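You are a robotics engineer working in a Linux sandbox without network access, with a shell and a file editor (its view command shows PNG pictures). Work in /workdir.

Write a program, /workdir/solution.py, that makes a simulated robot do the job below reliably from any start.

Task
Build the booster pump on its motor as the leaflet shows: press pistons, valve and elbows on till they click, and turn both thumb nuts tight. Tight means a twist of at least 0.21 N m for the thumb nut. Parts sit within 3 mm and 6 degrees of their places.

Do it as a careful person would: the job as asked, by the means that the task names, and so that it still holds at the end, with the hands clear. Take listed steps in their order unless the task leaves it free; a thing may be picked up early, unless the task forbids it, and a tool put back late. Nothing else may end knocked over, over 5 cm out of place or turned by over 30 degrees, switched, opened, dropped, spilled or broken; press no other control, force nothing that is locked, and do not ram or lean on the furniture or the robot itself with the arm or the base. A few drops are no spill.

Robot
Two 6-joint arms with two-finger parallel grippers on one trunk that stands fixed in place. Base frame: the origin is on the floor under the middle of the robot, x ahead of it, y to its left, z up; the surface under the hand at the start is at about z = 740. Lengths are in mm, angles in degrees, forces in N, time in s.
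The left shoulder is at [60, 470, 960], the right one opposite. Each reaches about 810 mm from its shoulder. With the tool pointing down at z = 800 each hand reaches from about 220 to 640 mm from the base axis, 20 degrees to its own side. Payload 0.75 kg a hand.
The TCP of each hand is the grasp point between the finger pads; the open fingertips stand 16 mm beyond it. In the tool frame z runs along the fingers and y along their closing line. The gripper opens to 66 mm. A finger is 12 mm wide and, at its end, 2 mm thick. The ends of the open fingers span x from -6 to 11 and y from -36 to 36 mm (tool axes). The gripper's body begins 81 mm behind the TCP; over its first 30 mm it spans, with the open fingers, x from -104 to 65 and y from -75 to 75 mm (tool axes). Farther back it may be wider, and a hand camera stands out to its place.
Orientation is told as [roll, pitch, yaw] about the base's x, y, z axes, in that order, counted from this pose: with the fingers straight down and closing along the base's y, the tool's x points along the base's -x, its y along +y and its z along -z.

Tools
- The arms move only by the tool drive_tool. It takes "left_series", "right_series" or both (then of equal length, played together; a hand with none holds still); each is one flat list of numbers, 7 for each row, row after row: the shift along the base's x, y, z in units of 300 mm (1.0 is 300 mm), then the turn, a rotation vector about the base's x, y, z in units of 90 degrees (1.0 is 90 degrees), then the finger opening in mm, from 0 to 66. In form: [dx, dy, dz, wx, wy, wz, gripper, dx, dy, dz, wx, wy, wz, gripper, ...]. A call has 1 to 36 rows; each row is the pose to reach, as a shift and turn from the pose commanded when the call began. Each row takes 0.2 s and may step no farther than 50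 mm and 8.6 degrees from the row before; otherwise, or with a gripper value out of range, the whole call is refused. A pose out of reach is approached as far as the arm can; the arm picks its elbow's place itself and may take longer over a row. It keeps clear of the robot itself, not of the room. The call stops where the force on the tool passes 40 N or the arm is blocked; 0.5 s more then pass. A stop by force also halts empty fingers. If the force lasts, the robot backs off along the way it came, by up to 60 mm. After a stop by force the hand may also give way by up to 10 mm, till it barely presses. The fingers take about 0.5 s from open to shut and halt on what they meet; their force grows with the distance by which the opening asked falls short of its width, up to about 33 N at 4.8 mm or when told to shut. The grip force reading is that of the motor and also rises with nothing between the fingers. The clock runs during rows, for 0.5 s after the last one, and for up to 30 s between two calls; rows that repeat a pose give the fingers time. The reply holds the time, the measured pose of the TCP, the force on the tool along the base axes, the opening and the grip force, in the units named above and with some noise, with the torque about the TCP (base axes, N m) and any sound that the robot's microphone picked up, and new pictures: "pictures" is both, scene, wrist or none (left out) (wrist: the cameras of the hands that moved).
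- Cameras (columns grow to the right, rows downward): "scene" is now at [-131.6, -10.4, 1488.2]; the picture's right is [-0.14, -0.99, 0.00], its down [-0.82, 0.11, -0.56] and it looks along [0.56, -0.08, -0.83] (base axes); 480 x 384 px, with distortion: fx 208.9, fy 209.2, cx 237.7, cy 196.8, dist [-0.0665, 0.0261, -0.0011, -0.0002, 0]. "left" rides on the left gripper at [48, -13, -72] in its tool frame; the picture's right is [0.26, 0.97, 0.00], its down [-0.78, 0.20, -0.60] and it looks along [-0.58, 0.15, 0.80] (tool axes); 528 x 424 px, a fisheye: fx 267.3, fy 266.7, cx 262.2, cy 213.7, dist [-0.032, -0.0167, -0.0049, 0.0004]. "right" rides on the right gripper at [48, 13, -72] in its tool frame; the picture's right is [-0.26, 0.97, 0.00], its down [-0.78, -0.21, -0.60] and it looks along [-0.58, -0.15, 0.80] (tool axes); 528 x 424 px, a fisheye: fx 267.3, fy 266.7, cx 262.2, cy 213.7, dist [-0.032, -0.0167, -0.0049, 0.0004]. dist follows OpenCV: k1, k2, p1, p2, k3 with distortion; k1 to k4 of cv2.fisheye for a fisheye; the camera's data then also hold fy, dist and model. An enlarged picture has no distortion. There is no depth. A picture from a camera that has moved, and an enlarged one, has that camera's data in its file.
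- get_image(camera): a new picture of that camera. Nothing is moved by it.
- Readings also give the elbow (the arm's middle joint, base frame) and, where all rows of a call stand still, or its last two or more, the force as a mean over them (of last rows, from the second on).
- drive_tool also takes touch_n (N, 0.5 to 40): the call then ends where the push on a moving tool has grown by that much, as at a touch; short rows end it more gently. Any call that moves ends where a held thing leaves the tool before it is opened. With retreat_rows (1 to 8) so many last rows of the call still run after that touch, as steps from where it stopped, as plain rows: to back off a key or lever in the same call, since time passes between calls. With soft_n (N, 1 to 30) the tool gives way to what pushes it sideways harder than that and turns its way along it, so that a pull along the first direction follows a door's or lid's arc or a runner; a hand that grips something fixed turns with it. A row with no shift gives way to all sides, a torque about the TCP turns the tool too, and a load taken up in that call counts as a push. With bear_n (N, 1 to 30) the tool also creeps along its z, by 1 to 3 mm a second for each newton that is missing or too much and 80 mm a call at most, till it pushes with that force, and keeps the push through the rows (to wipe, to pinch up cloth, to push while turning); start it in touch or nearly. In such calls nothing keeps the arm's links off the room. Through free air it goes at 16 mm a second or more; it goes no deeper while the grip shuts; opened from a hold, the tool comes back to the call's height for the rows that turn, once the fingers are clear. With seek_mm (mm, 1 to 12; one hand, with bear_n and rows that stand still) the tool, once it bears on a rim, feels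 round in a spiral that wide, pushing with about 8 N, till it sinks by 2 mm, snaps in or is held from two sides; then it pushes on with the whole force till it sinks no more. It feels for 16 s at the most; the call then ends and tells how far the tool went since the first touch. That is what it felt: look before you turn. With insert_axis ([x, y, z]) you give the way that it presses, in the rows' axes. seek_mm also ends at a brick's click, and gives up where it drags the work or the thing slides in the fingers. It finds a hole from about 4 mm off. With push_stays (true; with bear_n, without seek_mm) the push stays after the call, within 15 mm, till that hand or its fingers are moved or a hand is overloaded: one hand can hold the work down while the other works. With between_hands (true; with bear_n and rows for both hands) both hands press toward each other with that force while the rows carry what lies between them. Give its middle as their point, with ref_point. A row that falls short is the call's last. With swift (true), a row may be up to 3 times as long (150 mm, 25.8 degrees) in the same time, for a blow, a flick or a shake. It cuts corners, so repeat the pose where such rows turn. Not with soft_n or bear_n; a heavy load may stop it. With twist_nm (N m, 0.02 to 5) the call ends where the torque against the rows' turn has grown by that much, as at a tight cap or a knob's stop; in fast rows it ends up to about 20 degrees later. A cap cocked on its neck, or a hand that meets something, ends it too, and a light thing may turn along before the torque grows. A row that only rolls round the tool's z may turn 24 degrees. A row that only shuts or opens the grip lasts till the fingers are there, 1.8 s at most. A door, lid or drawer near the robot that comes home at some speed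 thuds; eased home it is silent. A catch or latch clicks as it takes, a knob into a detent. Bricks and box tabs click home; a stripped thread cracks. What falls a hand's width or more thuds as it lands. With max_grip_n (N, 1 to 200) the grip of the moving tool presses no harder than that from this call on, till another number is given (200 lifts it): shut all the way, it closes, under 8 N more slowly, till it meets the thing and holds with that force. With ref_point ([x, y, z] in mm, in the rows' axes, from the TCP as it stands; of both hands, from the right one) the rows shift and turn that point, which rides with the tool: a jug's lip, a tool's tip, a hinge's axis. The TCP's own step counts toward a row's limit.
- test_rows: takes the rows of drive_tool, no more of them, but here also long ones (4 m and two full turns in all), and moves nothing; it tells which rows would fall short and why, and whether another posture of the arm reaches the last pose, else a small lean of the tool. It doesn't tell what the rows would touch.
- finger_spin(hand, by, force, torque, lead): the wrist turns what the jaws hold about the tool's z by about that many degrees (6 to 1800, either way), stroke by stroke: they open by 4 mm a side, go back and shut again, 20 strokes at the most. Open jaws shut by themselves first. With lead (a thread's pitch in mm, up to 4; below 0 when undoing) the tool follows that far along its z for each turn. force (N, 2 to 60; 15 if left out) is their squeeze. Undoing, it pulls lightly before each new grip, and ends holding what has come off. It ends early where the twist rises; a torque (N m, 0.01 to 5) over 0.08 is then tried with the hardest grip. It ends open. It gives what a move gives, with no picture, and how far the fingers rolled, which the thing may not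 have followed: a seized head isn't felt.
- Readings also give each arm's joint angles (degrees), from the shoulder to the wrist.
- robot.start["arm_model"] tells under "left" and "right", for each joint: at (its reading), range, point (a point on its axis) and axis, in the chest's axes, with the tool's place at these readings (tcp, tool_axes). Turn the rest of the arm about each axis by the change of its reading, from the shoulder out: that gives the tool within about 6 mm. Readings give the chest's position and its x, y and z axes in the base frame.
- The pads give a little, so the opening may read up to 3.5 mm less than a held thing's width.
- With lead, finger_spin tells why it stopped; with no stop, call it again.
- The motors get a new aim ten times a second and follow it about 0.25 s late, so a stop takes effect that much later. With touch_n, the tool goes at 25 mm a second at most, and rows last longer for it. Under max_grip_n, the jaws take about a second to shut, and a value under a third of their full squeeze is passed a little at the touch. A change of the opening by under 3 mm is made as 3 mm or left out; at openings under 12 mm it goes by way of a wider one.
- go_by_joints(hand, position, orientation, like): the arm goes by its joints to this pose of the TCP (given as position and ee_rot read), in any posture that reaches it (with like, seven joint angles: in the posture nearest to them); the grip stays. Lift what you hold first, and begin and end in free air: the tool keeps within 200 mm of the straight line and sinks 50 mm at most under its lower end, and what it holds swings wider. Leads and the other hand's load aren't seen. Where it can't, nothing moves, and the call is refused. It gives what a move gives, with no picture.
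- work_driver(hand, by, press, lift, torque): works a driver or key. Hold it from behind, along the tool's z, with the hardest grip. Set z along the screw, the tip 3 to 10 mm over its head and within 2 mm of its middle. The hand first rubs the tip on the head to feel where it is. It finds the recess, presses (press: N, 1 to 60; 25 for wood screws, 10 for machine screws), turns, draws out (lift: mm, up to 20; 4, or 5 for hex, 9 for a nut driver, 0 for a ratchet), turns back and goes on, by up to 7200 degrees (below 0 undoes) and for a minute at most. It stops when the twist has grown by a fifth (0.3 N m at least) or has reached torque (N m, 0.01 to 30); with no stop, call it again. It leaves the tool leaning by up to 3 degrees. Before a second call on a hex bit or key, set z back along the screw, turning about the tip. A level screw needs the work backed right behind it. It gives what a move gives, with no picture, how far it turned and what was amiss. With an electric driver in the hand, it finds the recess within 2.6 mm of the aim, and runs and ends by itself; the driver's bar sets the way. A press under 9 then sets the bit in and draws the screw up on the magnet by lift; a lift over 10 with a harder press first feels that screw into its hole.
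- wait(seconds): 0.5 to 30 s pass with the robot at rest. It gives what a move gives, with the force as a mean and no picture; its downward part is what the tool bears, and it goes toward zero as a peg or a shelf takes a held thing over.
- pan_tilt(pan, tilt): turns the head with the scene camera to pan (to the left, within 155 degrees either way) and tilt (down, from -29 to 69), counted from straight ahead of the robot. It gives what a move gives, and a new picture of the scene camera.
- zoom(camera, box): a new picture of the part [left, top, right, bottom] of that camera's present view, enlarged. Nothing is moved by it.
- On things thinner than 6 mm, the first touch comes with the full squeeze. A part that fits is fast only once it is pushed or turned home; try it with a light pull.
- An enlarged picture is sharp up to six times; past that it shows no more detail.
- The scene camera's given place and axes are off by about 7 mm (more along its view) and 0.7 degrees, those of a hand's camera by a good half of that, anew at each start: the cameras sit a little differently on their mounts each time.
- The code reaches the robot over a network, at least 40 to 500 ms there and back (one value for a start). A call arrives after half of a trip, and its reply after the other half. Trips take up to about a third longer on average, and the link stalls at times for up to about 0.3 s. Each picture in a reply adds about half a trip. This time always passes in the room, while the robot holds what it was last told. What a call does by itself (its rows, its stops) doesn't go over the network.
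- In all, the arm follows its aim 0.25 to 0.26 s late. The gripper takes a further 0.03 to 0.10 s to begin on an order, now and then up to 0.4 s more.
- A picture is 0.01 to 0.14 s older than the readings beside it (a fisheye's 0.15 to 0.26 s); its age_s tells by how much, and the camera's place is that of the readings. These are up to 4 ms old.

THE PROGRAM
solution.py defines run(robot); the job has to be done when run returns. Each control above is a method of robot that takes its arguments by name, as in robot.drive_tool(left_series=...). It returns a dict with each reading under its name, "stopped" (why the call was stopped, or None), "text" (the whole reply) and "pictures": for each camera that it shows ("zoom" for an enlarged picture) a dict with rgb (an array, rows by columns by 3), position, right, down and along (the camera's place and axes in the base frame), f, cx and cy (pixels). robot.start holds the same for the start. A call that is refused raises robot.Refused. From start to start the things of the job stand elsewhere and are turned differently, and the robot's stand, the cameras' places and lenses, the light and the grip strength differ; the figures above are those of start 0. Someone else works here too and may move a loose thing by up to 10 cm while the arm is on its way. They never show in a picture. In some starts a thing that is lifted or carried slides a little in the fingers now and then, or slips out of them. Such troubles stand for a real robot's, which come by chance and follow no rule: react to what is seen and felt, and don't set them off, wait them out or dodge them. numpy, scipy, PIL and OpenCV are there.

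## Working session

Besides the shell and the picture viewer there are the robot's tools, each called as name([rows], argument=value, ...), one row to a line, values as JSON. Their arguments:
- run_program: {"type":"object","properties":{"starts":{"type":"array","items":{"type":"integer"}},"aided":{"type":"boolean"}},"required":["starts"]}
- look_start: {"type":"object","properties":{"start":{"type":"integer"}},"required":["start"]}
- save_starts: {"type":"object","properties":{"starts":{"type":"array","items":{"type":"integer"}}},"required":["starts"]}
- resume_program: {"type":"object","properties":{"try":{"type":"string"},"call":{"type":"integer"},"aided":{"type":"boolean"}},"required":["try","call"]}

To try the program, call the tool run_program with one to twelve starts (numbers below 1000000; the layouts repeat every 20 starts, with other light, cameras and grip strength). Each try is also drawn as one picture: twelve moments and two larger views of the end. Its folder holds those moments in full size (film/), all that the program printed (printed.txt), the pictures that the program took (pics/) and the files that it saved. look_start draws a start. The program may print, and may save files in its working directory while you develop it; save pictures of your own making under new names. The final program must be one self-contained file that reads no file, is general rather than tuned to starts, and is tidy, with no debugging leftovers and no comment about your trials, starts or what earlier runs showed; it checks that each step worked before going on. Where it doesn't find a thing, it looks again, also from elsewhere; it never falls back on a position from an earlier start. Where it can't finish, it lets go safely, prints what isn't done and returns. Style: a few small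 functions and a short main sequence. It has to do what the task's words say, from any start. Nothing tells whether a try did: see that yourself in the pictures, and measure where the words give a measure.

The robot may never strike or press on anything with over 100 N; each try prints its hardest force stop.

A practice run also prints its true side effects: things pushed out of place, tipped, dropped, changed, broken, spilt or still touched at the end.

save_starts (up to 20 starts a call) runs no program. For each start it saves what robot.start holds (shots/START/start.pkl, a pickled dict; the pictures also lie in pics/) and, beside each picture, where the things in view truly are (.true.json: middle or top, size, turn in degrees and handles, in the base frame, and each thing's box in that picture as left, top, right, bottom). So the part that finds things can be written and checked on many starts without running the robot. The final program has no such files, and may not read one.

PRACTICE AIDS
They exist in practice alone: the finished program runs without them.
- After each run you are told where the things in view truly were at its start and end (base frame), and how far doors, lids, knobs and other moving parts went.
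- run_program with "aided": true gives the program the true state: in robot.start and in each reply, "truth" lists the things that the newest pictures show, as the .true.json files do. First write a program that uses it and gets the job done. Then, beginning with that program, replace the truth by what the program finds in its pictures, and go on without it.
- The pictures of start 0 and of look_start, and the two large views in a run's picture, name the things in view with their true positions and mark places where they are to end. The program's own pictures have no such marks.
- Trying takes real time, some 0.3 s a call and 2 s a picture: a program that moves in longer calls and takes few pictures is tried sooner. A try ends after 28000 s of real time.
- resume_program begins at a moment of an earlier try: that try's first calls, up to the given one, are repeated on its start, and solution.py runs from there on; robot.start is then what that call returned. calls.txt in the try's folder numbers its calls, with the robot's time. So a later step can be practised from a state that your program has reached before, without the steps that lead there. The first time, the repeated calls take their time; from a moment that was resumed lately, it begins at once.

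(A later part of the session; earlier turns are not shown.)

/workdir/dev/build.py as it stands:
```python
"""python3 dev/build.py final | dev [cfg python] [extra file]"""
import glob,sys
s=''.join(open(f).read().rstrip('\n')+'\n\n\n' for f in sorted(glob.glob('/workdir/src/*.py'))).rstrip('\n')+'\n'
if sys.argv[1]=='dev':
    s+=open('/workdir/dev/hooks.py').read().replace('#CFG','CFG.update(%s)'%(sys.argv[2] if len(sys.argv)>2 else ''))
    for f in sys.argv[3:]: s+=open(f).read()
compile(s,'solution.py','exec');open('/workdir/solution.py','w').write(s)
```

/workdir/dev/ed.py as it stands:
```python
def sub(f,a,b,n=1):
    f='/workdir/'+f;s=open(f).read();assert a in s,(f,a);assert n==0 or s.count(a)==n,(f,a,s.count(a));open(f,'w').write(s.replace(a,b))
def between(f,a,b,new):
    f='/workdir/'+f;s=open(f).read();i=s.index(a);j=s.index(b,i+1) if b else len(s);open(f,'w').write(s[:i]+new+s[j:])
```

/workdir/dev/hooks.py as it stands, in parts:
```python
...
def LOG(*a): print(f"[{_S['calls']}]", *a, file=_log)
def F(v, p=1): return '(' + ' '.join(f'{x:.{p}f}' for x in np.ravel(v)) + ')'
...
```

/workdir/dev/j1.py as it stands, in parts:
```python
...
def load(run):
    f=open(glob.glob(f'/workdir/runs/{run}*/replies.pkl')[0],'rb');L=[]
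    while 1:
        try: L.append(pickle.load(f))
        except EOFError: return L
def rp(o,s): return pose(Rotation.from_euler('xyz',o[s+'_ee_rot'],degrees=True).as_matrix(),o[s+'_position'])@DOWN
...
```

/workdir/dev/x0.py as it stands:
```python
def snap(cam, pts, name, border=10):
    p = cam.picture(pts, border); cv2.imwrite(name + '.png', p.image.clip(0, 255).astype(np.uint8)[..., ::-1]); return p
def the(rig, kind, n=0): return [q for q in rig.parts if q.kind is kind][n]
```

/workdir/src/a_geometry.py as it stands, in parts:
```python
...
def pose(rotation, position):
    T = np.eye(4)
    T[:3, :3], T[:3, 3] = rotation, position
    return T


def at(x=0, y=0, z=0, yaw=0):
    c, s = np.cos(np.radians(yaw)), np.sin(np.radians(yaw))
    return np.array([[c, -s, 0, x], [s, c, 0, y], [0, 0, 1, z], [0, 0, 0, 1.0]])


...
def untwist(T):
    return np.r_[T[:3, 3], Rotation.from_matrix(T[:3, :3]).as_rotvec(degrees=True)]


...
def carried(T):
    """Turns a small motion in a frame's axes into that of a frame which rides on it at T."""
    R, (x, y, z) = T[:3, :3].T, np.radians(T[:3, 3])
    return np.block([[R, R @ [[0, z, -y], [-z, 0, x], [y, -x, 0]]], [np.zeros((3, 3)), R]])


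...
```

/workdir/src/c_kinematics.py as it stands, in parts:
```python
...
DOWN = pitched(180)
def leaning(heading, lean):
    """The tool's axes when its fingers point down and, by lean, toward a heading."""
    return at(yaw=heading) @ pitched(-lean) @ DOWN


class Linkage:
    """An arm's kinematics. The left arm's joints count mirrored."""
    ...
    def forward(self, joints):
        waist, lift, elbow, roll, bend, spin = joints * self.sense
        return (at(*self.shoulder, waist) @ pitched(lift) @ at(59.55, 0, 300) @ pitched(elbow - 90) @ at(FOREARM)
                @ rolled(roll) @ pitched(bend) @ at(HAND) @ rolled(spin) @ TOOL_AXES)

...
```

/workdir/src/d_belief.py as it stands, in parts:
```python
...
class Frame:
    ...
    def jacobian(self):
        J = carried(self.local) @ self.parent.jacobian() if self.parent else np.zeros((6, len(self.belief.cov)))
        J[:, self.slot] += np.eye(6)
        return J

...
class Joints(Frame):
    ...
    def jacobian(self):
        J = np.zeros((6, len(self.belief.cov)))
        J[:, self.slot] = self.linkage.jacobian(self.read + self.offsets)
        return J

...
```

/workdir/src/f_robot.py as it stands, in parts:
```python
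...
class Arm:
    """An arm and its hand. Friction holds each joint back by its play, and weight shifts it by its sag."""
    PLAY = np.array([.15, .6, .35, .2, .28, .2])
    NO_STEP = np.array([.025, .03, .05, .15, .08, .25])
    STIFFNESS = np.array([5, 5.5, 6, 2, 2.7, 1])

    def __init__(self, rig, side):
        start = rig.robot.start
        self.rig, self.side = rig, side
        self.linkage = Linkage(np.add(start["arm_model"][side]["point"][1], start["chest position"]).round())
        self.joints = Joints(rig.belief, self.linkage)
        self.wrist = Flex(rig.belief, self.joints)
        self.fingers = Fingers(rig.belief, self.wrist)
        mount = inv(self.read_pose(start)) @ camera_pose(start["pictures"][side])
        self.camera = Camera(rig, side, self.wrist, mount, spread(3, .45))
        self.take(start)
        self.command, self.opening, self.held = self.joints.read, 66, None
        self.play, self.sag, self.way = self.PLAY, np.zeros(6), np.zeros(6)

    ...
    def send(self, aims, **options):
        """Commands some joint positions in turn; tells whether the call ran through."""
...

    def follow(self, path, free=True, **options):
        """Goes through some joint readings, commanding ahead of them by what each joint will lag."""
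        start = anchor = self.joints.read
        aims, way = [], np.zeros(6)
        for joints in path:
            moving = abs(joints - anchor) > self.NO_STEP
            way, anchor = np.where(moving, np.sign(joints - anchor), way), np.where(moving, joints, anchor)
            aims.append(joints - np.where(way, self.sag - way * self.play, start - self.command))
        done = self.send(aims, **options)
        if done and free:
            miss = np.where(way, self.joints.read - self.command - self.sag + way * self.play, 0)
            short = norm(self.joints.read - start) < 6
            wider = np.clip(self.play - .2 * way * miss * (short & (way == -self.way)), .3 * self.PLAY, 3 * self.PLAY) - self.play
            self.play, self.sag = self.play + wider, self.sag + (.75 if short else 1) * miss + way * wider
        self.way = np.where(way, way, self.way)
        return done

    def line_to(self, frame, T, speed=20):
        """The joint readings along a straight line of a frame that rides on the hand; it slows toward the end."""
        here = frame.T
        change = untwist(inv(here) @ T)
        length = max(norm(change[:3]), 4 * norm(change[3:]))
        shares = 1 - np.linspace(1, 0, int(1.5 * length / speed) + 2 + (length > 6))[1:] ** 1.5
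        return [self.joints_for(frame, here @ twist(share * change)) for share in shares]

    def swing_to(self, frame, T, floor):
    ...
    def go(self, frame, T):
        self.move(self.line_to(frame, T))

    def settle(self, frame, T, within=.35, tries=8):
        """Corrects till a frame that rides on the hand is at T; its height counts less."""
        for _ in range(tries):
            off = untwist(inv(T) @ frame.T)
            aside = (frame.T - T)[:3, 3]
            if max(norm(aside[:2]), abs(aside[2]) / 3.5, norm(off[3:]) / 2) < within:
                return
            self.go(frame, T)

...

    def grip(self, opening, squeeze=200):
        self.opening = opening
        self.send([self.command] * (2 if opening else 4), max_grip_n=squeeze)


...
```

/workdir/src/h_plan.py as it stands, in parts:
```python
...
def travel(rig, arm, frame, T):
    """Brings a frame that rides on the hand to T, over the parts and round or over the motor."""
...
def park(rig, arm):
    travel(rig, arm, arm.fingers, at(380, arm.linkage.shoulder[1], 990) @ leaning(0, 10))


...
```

```bash
cd /workdir; cp -r src /tmp/src_v1; cd dev; python3 - <<'E'
from ed import *
between('src/f_robot.py','    def follow','    def line_to','''    def follow(self, path, free=True, **options):
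        """Goes through some joint readings, commanding ahead of them by what each joint will lag."""
        start = anchor = self.joints.read
        aims, way, (sag, play) = [], np.zeros(6), self.lag.T
        for joints in path:
            moving = abs(joints - anchor) > self.NO_STEP
            way, anchor = np.where(moving, np.sign(joints - anchor), way), np.where(moving, joints, anchor)
            aims.append(joints - sag + way * play)
        done = self.send(aims, **options)
        if done and free:
            self.learn_lag(way, norm(self.joints.read - start))
        return done

    def learn_lag(self, way, travel):
        kept = np.exp(-travel / 60)
        self.lag[:, 1] = kept * self.lag[:, 1] + (1 - kept) * self.PLAY
        self.lag_cov[:, 0, 0] += .03 ** 2 + (.05 * travel) ** 2
        self.lag_cov[:, 1, 1] += (1 - kept ** 2) * (.3 * self.PLAY) ** 2
        for j in np.flatnonzero(way):
            h = np.array([1, -way[j]])
            gain = self.lag_cov[j] @ h / (h @ self.lag_cov[j] @ h + .13 ** 2)
            self.lag[j] += gain * (self.joints.read[j] - self.command[j] - h @ self.lag[j])
            self.lag_cov[j] -= np.outer(gain, h @ self.lag_cov[j])

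''')
between('src/f_robot.py','    def settle','    def grip','''    def nudge(self, frame, T, height=2., free=True):
        """A small step of an upright frame toward T, most of it by the light joints; height is how little that counts."""
        here = frame.T
        J = carried(inv(self.joints.T) @ here @ pose(here[:3, :3].T, 0)) @ self.linkage.jacobian(self.joints.read + self.joints.offsets)
        J, off = (np.divide(a.T, (.3, .3, height, .8, .8, .5)).T for a in (J, np.r_[(T - here)[:3, 3], untwist(T @ inv(here))[3:]]))
        step = solve(J.T @ J + np.diag(self.EASE ** -2), J.T @ off)
        return self.follow([self.joints.read + step], free)

    def settle(self, frame, T, within=.4, tries=6):
        """Corrects till a frame that rides on the hand is at T; its height counts less."""
        for _ in range(tries):
            aside = (frame.T - T)[:3, 3]
            if max(norm(aside[:2]) / within, abs(aside[2]) / (1 + within), norm(untwist(inv(T) @ frame.T)[3:])) < 1:
                return
            self.nudge(frame, T, 1)

    def relax(self):
        self.follow([self.joints.read], free=False)

''')
sub('src/f_robot.py','''    STIFFNESS =''','''    EASE = np.array([.15, .15, .15, .5, .5, 1])
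    STIFFNESS =''')
sub('src/f_robot.py','self.play, self.sag, self.way = self.PLAY, np.zeros(6), np.zeros(6)','self.lag, self.lag_cov = np.c_[np.zeros(6), self.PLAY], np.array([np.diag([1, .3 * p]) ** 2 for p in self.PLAY])')
E
cat > x1.py <<'E'
def pre(rig):
    for a in rig.arms:
        a.lag, a.lag_cov = np.c_[a.sag, a.PLAY], np.array([np.diag([1, .3 * p]) ** 2 for p in a.PLAY])
def extra(rig):
    park(rig, rig.left); rnd = np.random.default_rng(0)
    for a, T0 in ((rig.right, at(430, -40, 960) @ leaning(45, 20)), (rig.right, at(350, -250, 810) @ leaning(100, 10)), (rig.left, at(404, 15, 950) @ leaning(-40, 10))):
        if a is rig.left: park(rig, rig.right)
        travel(rig, a, a.fingers, at(z=15) @ T0)
        for i in range(6):
            T = at(*rnd.normal(0, 3, 2)) @ T0; a.go(a.fingers, at(z=15) @ T); a.go(a.fingers, T); s = ''
            def e(): d = (a.fingers.T - T)[:3, 3]; return f'{norm(d[:2]):.1f}/{d[2]:.1f} '
            for k in range(5):
                s += e(); d = (a.fingers.T - T)[:3, 3]
                if norm(d[:2]) < .4 and abs(d[2]) < 1.4: break
                a.nudge(a.fingers, T, 1)
            s += ' || '
            for k in range(3):
                T = at(z=-2) @ T; a.nudge(a.fingers, T, .5); s += e()
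            LOG('RES', s, f'rot {norm(untwist(inv(T) @ a.fingers.T)[3:]):.1f}', F(a.lag[:, 1], 2))
E
cd ..; python3 dev/build.py dev "stop=3,resume=('009_start0',3)" dev/x0.py dev/x1.py
```

```text
(no output)
```

resume_program(try="009_start0", call=170)

```text
start 0: the program ran to its end; ended at 505 s after 168 calls; force stops 0; side effects: none; picture: runs/018_start0/film.png
truly, at the start (base frame, mm): pump motor middle [400.0, 9.0, 832.0], turned -31.0 degrees; cam bearing middle [345.0, -252.0, 750.0], turned 2.0 degrees; wobble plate middle [484.0, -285.0, 752.0], turned 2.0 degrees; drive housing middle [312.0, 335.0, 754.0], turned 1.0 degrees; diaphragm middle [314.0, 231.0, 756.0], turned 1.0 degrees; valve plate middle [438.0, 337.0, 754.0], turned 1.0 degrees; head gasket middle [440.0, 233.0, 753.0], turned 1.0 degrees; pump head middle [452.0, -212.0, 762.0], turned 2.0 degrees; piston middle [293.0, -202.0, 749.0], turned -88.0 degrees; piston middle [295.0, -254.0, 749.0], turned -88.0 degrees; piston middle [297.0, -306.0, 749.0], turned -88.0 degrees; piston middle [299.0, -358.0, 749.0], turned -88.0 degrees; outlet valve middle [343.0, -200.0, 750.0], turned -88.0 degrees; thumb nut middle [347.0, -304.0, 751.0], turned 92.0 degrees; pump elbow middle [410.0, -293.0, 761.0], turned -88.0 degrees; thumb nut middle [349.0, -356.0, 751.0], turned 92.0 degrees
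truly, at the end (base frame, mm): pump motor middle [400.0, 9.0, 832.0], turned -31.0 degrees; wobble plate middle [401.0, 10.0, 868.0], turned -31.0 degrees; drive housing middle [401.0, 9.0, 862.0], turned -31.0 degrees; diaphragm middle [314.0, 231.0, 756.0], turned 1.0 degrees; valve plate middle [438.0, 337.0, 754.0], turned 1.0 degrees; head gasket middle [440.0, 233.0, 753.0], turned 1.0 degrees; pump head middle [452.0, -212.0, 762.0], turned 2.0 degrees; piston middle [293.0, -202.0, 749.0], turned -88.0 degrees; piston middle [295.0, -254.0, 749.0], turned -88.0 degrees; piston middle [297.0, -306.0, 749.0], turned -88.0 degrees; piston middle [299.0, -358.0, 749.0], turned -88.0 degrees; outlet valve middle [343.0, -200.0, 750.0], turned -88.0 degrees; thumb nut middle [347.0, -304.0, 751.0], turned 92.0 degrees; pump elbow middle [410.0, -293.0, 761.0], turned -88.0 degrees; thumb nut middle [349.0, -356.0, 751.0], turned 92.0 degrees; pump elbow middle [442.0, -350.0, 761.0], turned -88.0 degrees
```

```bash
cd /workdir; grep "RES\|STOP\|Err" runs/018_start0/log.txt
```

```text
[182] RES 1.3/-3.2 2.2/-3.4 1.8/-1.2 1.2/2.1 0.3/1.2  || 0.5/1.7 0.3/0.5 0.6/-1.0  rot 0.9 (0.14 0.72 0.21 0.20 0.11 0.25)
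[192] RES 0.4/2.1 0.6/-2.0 1.3/0.7 1.5/1.5 0.9/1.2  || 0.5/1.3 0.5/2.8 1.2/1.7  rot 0.1 (0.13 0.83 0.13 0.20 0.20 0.24)
[202] RES 2.3/2.7 1.3/-1.3 0.6/-0.1 0.5/-0.5 0.4/-0.8  || 0.6/-2.0 0.2/-0.5 0.8/-2.6  rot 0.3 (0.14 0.75 0.23 0.20 0.16 0.24)
[211] RES 1.4/1.0 1.2/0.2 1.0/0.4 0.7/1.3 0.1/1.2  || 0.2/0.5 0.5/0.5 0.3/1.6  rot 0.2 (0.12 0.75 0.32 0.25 0.16 0.11)
[221] RES 1.9/0.5 1.5/1.0 0.4/1.1 0.8/-0.4 0.6/-1.4  || 0.4/-0.1 1.0/-0.0 0.4/0.9  rot 0.4 (0.13 0.87 0.31 0.15 0.14 0.13)
[226] RES 0.4/0.5  || 0.2/-1.0 0.7/-0.3 1.1/-0.5  rot 0.6 (0.13 0.82 0.31 0.16 0.18 0.14)
[236] RES 1.2/-0.2 1.3/-0.3 0.9/-0.2 0.5/-0.1 0.4/-0.0  || 0.5/-1.3 0.6/-0.4 0.7/0.6  rot 0.2 (0.11 0.65 0.34 0.27 0.27 0.18)
[246] RES 0.9/0.2 1.3/-0.5 1.4/-0.4 1.2/-0.3 1.0/-0.1  || 1.0/-0.9 0.9/-0.1 0.7/0.1  rot 0.3 (0.10 0.62 0.21 0.27 0.12 0.24)
[252] RES 1.1/1.8 0.4/0.3  || 0.8/0.4 0.3/1.0 0.6/0.4  rot 0.3 (0.11 0.62 0.33 0.24 0.24 0.17)
[261] RES 1.2/-0.2 0.6/-0.7 0.8/-0.6 0.5/-0.2 0.1/-0.0  || 1.2/0.9 0.3/-0.8 1.2/-1.1  rot 0.6 (0.12 0.56 0.35 0.19 0.24 0.22)
[269] RES 1.4/1.0 0.6/-0.4 0.9/-1.0 0.3/-0.4  || 1.3/0.4 2.0/0.3 1.0/2.2  rot 0.8 (0.11 0.67 0.24 0.21 0.27 0.22)
[276] RES 0.8/0.4 0.4/0.1 0.2/0.1  || 0.5/0.1 0.8/0.0 1.0/0.0  rot 0.3 (0.12 0.63 0.28 0.20 0.28 0.25)
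[289] RES 0.8/-4.7 1.6/-4.0 0.9/-0.5 0.3/1.7 0.6/-2.5  || 1.9/-0.8 1.2/-2.0 2.3/-0.4  rot 1.3 (0.12 0.80 0.21 0.13 0.19 0.14)
[298] RES 0.8/-0.9 0.7/0.5 0.7/-0.5 1.5/-1.8 0.3/-0.9  || 0.3/-0.2 0.3/-0.1 1.8/-0.8  rot 0.4 (0.12 0.76 0.20 0.15 0.17 0.16)
[308] RES 2.1/2.9 1.0/-3.1 0.5/-2.9 0.5/0.8 0.7/0.6  || 1.2/-2.0 0.6/0.2 1.3/-2.1  rot 0.5 (0.13 0.80 0.26 0.16 0.26 0.19)
[318] RES 1.7/4.6 1.4/-2.2 1.0/1.4 0.8/-0.5 0.4/1.8  || 0.5/-0.3 0.9/0.6 2.5/-2.9  rot 1.0 (0.13 0.82 0.13 0.17 0.34 0.20)
[328] RES 3.3/1.5 0.6/-1.3 1.4/-0.8 0.1/3.2 0.9/1.1  || 0.6/1.3 0.5/0.2 0.4/1.2  rot 0.3 (0.13 0.90 0.14 0.18 0.33 0.21)
[338] RES 3.8/3.2 3.3/-4.8 1.4/3.2 0.4/2.6 0.9/-0.7  || 0.6/1.9 1.0/-0.1 1.0/0.9  rot 0.2 (0.14 0.87 0.19 0.19 0.32 0.20)
```

```bash
cd /workdir/dev; cat > j2.py <<'E'
from j1 import *
L=load('014');lk=Linkage([60,-470,960])
I=pickle.load(open('/workdir/runs/014_start0/id.pkl','rb'))
L=L[-len(I):]
for (n,kw,o),r in list(zip(L,I))[6:59]:
    ja=np.delete(o['right_joint angles'],2)
    R=rp(o,'right');C=lk.forward(r[1]);e=Rotation.from_matrix((C@DOWN)[:3,:3]).as_euler('xyz',degrees=True)
    w=(C-R)[:3,3]-200*(C-R)[:3,2]
    print(f'{r[0]:8}','cmd',' '.join(f'{x:6.2f}' for x in e),'| read',o['right_ee_rot'],'| tool-axes err',' '.join(f'{x:5.2f}' for x in untwist(inv(R)@C)[3:]),'| pos',' '.join(f'{x:5.1f}' for x in C[:3,3]),o['right_position'])
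E
python3 j2.py
```

```text
still    cmd  -4.55 -19.09  48.26 | read [-4.0, -17.8, 48.5] | tool-axes err  0.62 -1.27  0.32 | pos 412.8 -35.5 968.8 [411.5, -37.3, 959.4]
diag.1   cmd  -4.40 -19.19  48.22 | read [-4.0, -17.8, 48.3] | tool-axes err  0.42 -1.38  0.18 | pos 411.7 -34.7 969.2 [411.5, -37.3, 959.4]
diag.1   cmd  -4.25 -19.29  48.17 | read [-3.9, -17.8, 48.2] | tool-axes err  0.36 -1.48  0.13 | pos 410.7 -34.0 969.6 [409.8, -36.4, 958.0]
diag.1   cmd  -4.10 -19.39  48.13 | read [-3.8, -17.8, 48.2] | tool-axes err  0.32 -1.58  0.18 | pos 409.6 -33.2 970.0 [407.9, -35.3, 957.3]
diag.1   cmd  -3.95 -19.48  48.08 | read [-3.7, -18.0, 48.1] | tool-axes err  0.25 -1.48  0.12 | pos 408.5 -32.5 970.4 [407.6, -34.5, 956.5]
diag.1   cmd  -3.79 -19.58  48.04 | read [-3.6, -18.0, 48.1] | tool-axes err  0.21 -1.57  0.16 | pos 407.4 -31.8 970.9 [407.5, -34.5, 956.7]
diag.1   cmd  -3.64 -19.68  47.99 | read [-3.6, -18.1, 48.1] | tool-axes err  0.08 -1.57  0.20 | pos 406.3 -31.0 971.3 [405.7, -33.5, 957.0]
diag.1   cmd  -3.49 -19.77  47.94 | read [-2.8, -18.0, 47.8] | tool-axes err  0.64 -1.77 -0.04 | pos 405.3 -30.3 971.7 [403.6, -32.0, 957.2]
diag.1   cmd  -3.34 -19.86  47.89 | read [-2.8, -18.1, 47.8] | tool-axes err  0.50 -1.77  0.01 | pos 404.2 -29.6 972.1 [403.5, -32.0, 957.5]
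diag.1   cmd  -3.18 -19.96  47.85 | read [-2.8, -18.1, 47.9] | tool-axes err  0.40 -1.85  0.15 | pos 403.1 -28.9 972.5 [402.0, -30.8, 957.9]
diag.1   cmd  -3.03 -20.05  47.80 | read [-2.5, -18.4, 47.8] | tool-axes err  0.53 -1.65  0.08 | pos 402.0 -28.1 973.0 [401.1, -30.4, 959.2]
diag.1   cmd  -2.87 -20.14  47.75 | read [-2.5, -18.4, 47.8] | tool-axes err  0.39 -1.74  0.13 | pos 400.9 -27.4 973.4 [401.0, -30.5, 959.3]
diag.1   cmd  -2.72 -20.24  47.70 | read [-2.4, -18.4, 47.8] | tool-axes err  0.35 -1.83  0.18 | pos 399.8 -26.7 973.8 [399.4, -29.1, 959.5]
diag.1   cmd  -2.56 -20.33  47.65 | read [-2.3, -18.6, 47.8] | tool-axes err  0.31 -1.72  0.22 | pos 398.7 -26.0 974.2 [398.6, -29.1, 959.7]
diag.1   cmd  -2.41 -20.42  47.60 | read [-2.2, -18.7, 47.8] | tool-axes err  0.27 -1.71  0.26 | pos 397.6 -25.3 974.7 [396.9, -27.9, 960.0]
diag.1   cmd  -2.25 -20.51  47.55 | read [-2.1, -18.9, 47.7] | tool-axes err  0.20 -1.60  0.20 | pos 396.5 -24.6 975.1 [396.8, -27.4, 960.2]
diag.1   cmd  -2.09 -20.60  47.50 | read [-2.0, -18.9, 47.7] | tool-axes err  0.16 -1.69  0.25 | pos 395.5 -23.9 975.5 [395.8, -26.5, 960.5]
diag.1x4 cmd  -1.94 -20.69  47.44 | read [-1.4, -18.8, 47.3] | tool-axes err  0.49 -1.89 -0.08 | pos 394.4 -23.2 975.9 [393.8, -25.7, 960.6]
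diag.1x4 cmd  -1.78 -20.78  47.39 | read [-1.4, -18.9, 47.4] | tool-axes err  0.38 -1.88  0.06 | pos 393.3 -22.5 976.4 [393.5, -25.5, 961.1]
diag.1x4 cmd  -1.62 -20.87  47.34 | read [-1.2, -19.1, 47.3] | tool-axes err  0.41 -1.77  0.01 | pos 392.2 -21.8 976.8 [392.6, -24.9, 962.8]
diag.1x4 cmd  -1.46 -20.96  47.28 | read [-1.2, -19.2, 47.3] | tool-axes err  0.27 -1.75  0.06 | pos 391.1 -21.1 977.2 [391.2, -23.9, 963.0]
diag.1x4 cmd  -1.30 -21.04  47.23 | read [-1.0, -19.4, 47.2] | tool-axes err  0.29 -1.64  0.01 | pos 390.0 -20.5 977.6 [389.7, -22.9, 962.6]
diag.1x4 cmd  -1.14 -21.13  47.17 | read [-0.9, -19.5, 47.1] | tool-axes err  0.21 -1.63 -0.04 | pos 388.9 -19.8 978.1 [389.6, -22.9, 963.1]
diag.1x4 cmd  -0.98 -21.22  47.12 | read [-0.8, -19.5, 47.2] | tool-axes err  0.21 -1.71  0.10 | pos 387.7 -19.1 978.5 [386.5, -21.3, 963.5]
diag.1x4 cmd  -0.82 -21.30  47.06 | read [-0.7, -19.8, 47.1] | tool-axes err  0.13 -1.50  0.05 | pos 386.6 -18.4 978.9 [386.5, -21.4, 965.2]
diag.1x4 cmd  -0.66 -21.39  47.01 | read [-0.6, -19.9, 47.1] | tool-axes err  0.09 -1.49  0.10 | pos 385.5 -17.8 979.4 [384.9, -20.5, 965.4]
diag.1x4 cmd  -0.50 -21.47  46.95 | read [0.0, -19.9, 46.8] | tool-axes err  0.44 -1.57 -0.13 | pos 384.4 -17.1 979.8 [383.4, -19.3, 966.0]
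back.15  cmd  -0.74 -21.34  47.04 | read [0.1, -19.9, 46.9] | tool-axes err  0.79 -1.45 -0.12 | pos 386.1 -18.1 979.1 [383.4, -19.3, 966.2]
back.15  cmd  -0.98 -21.22  47.12 | read [0.0, -19.7, 46.9] | tool-axes err  0.90 -1.52 -0.19 | pos 387.7 -19.1 978.5 [383.9, -20.5, 967.0]
back.15  cmd  -1.22 -21.09  47.20 | read [-0.6, -19.8, 47.1] | tool-axes err  0.58 -1.29 -0.08 | pos 389.4 -20.1 977.9 [385.8, -21.7, 967.4]
back.15  cmd  -1.46 -20.96  47.28 | read [-0.6, -19.8, 47.1] | tool-axes err  0.80 -1.16 -0.15 | pos 391.1 -21.1 977.2 [387.9, -23.1, 967.8]
back.15  cmd  -1.70 -20.82  47.36 | read [-0.7, -19.9, 47.1] | tool-axes err  0.91 -0.93 -0.23 | pos 392.7 -22.2 976.6 [389.7, -24.2, 967.8]
back.15  cmd  -1.94 -20.69  47.44 | read [-1.1, -19.6, 47.2] | tool-axes err  0.75 -1.10 -0.20 | pos 394.4 -23.2 975.9 [390.4, -25.7, 968.5]
back.15  cmd  -2.17 -20.56  47.52 | read [-1.3, -19.7, 47.3] | tool-axes err  0.79 -0.86 -0.18 | pos 396.0 -24.2 975.3 [392.8, -27.4, 969.1]
back.15  cmd  -2.41 -20.42  47.60 | read [-1.5, -19.7, 47.4] | tool-axes err  0.84 -0.73 -0.16 | pos 397.6 -25.3 974.7 [394.3, -28.2, 969.8]
back.15  cmd  -2.64 -20.28  47.67 | read [-1.8, -19.8, 47.6] | tool-axes err  0.81 -0.49 -0.05 | pos 399.3 -26.4 974.0 [395.6, -28.7, 970.4]
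back.15  cmd  -2.87 -20.14  47.75 | read [-1.9, -19.8, 47.6] | tool-axes err  0.92 -0.35 -0.13 | pos 400.9 -27.4 973.4 [397.7, -30.2, 970.6]
back.15  cmd  -3.10 -20.01  47.82 | read [-2.2, -19.4, 47.7] | tool-axes err  0.86 -0.61 -0.09 | pos 402.5 -28.5 972.8 [399.0, -31.6, 969.8]
back.15  cmd  -3.34 -19.86  47.89 | read [-2.4, -19.4, 47.8] | tool-axes err  0.90 -0.47 -0.07 | pos 404.2 -29.6 972.1 [401.0, -32.4, 969.6]
back.15  cmd  -3.57 -19.72  47.97 | read [-2.5, -19.3, 47.8] | tool-axes err  1.01 -0.43 -0.13 | pos 405.8 -30.7 971.5 [402.1, -32.9, 969.5]
back.15  cmd  -3.79 -19.58  48.04 | read [-3.0, -19.3, 48.1] | tool-axes err  0.82 -0.28  0.08 | pos 407.4 -31.8 970.9 [403.2, -34.0, 969.2]
back.15  cmd  -4.02 -19.44  48.10 | read [-3.1, -19.2, 48.0] | tool-axes err  0.89 -0.24 -0.08 | pos 409.0 -32.9 970.2 [405.7, -35.7, 968.6]
back.15  cmd  -4.25 -19.29  48.17 | read [-3.2, -18.8, 48.0] | tool-axes err  0.99 -0.50 -0.13 | pos 410.7 -34.0 969.6 [406.7, -36.6, 967.7]
back.4   cmd  -4.85 -18.90  48.34 | read [-3.8, -18.6, 48.2] | tool-axes err  1.00 -0.31 -0.11 | pos 414.9 -37.0 967.9 [411.3, -39.8, 964.8]
back.4   cmd  -5.44 -18.49  48.51 | read [-4.6, -18.0, 48.5] | tool-axes err  0.83 -0.49  0.03 | pos 419.2 -40.0 966.3 [415.6, -41.9, 963.3]
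back.4   cmd  -6.02 -18.09  48.67 | read [-5.1, -17.9, 48.7] | tool-axes err  0.93 -0.18  0.05 | pos 423.4 -43.1 964.6 [419.8, -45.3, 963.1]
back.4   cmd  -6.59 -17.67  48.81 | read [-5.6, -17.5, 48.9] | tool-axes err  1.02 -0.16  0.10 | pos 427.6 -46.3 963.0 [423.5, -48.9, 962.0]
back.4   cmd  -7.16 -17.24  48.95 | read [-6.3, -17.0, 49.0] | tool-axes err  0.87 -0.24  0.07 | pos 431.8 -49.5 961.3 [429.0, -52.7, 959.8]
back.4   cmd  -7.72 -16.81  49.08 | read [-6.7, -16.5, 49.1] | tool-axes err  1.02 -0.31  0.05 | pos 435.9 -52.7 959.7 [433.0, -55.7, 957.1]
back.4   cmd  -8.27 -16.37  49.21 | read [-7.1, -16.1, 49.2] | tool-axes err  1.17 -0.27  0.03 | pos 440.1 -56.0 958.1 [436.7, -59.0, 956.0]
back.4   cmd  -8.82 -15.93  49.32 | read [-7.9, -15.6, 49.5] | tool-axes err  0.96 -0.30  0.22 | pos 444.1 -59.4 956.4 [439.8, -61.5, 953.8]
back.4   cmd  -9.35 -15.47  49.42 | read [-8.5, -15.1, 49.6] | tool-axes err  0.90 -0.34  0.23 | pos 448.2 -62.8 954.8 [443.7, -64.4, 952.5]
back.4   cmd  -9.88 -15.01  49.52 | read [-8.8, -14.6, 49.6] | tool-axes err  1.10 -0.39  0.14 | pos 452.2 -66.2 953.2 [449.4, -69.4, 950.3]
```

```bash
cd /workdir && wc -l src/*.py && ls dev runs
```

```text
  175 src/a_geometry.py
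   93 src/b_parts.py
   48 src/c_kinematics.py
  129 src/d_belief.py
  217 src/e_vision.py
  165 src/f_robot.py
  127 src/g_rig.py
   92 src/h_plan.py
  103 src/i_skills.py
   32 src/z_main.py
 1181 total
dev:
an1.py
base0.py
base1.py
build.py
cal0.npy
ed.py
fake.py
fits4.pkl
hooks.py
j1.py
j2.py
k1.py
k2.py
k3.py
kin0.py
lg.sh
lib.py
m1.py
m2.py
m3.py
m4.py
m5.py
m6.py
m7.py
mont.py
motorD.pkl
p1.py
v1.py
v2.py
vis0.py
x0.py
x1.py

runs:
002_start0
003_start0
004_start0
005_start0
006_start0
007_start1
007_start12
007_start17
007_start19
007_start2
007_start5
007_start7
007_start9
008_start0
009_start0
010_start0
011_start0
012_start0
013_start0
014_start0
015_start0
016_start0
017_start0
018_start0
```

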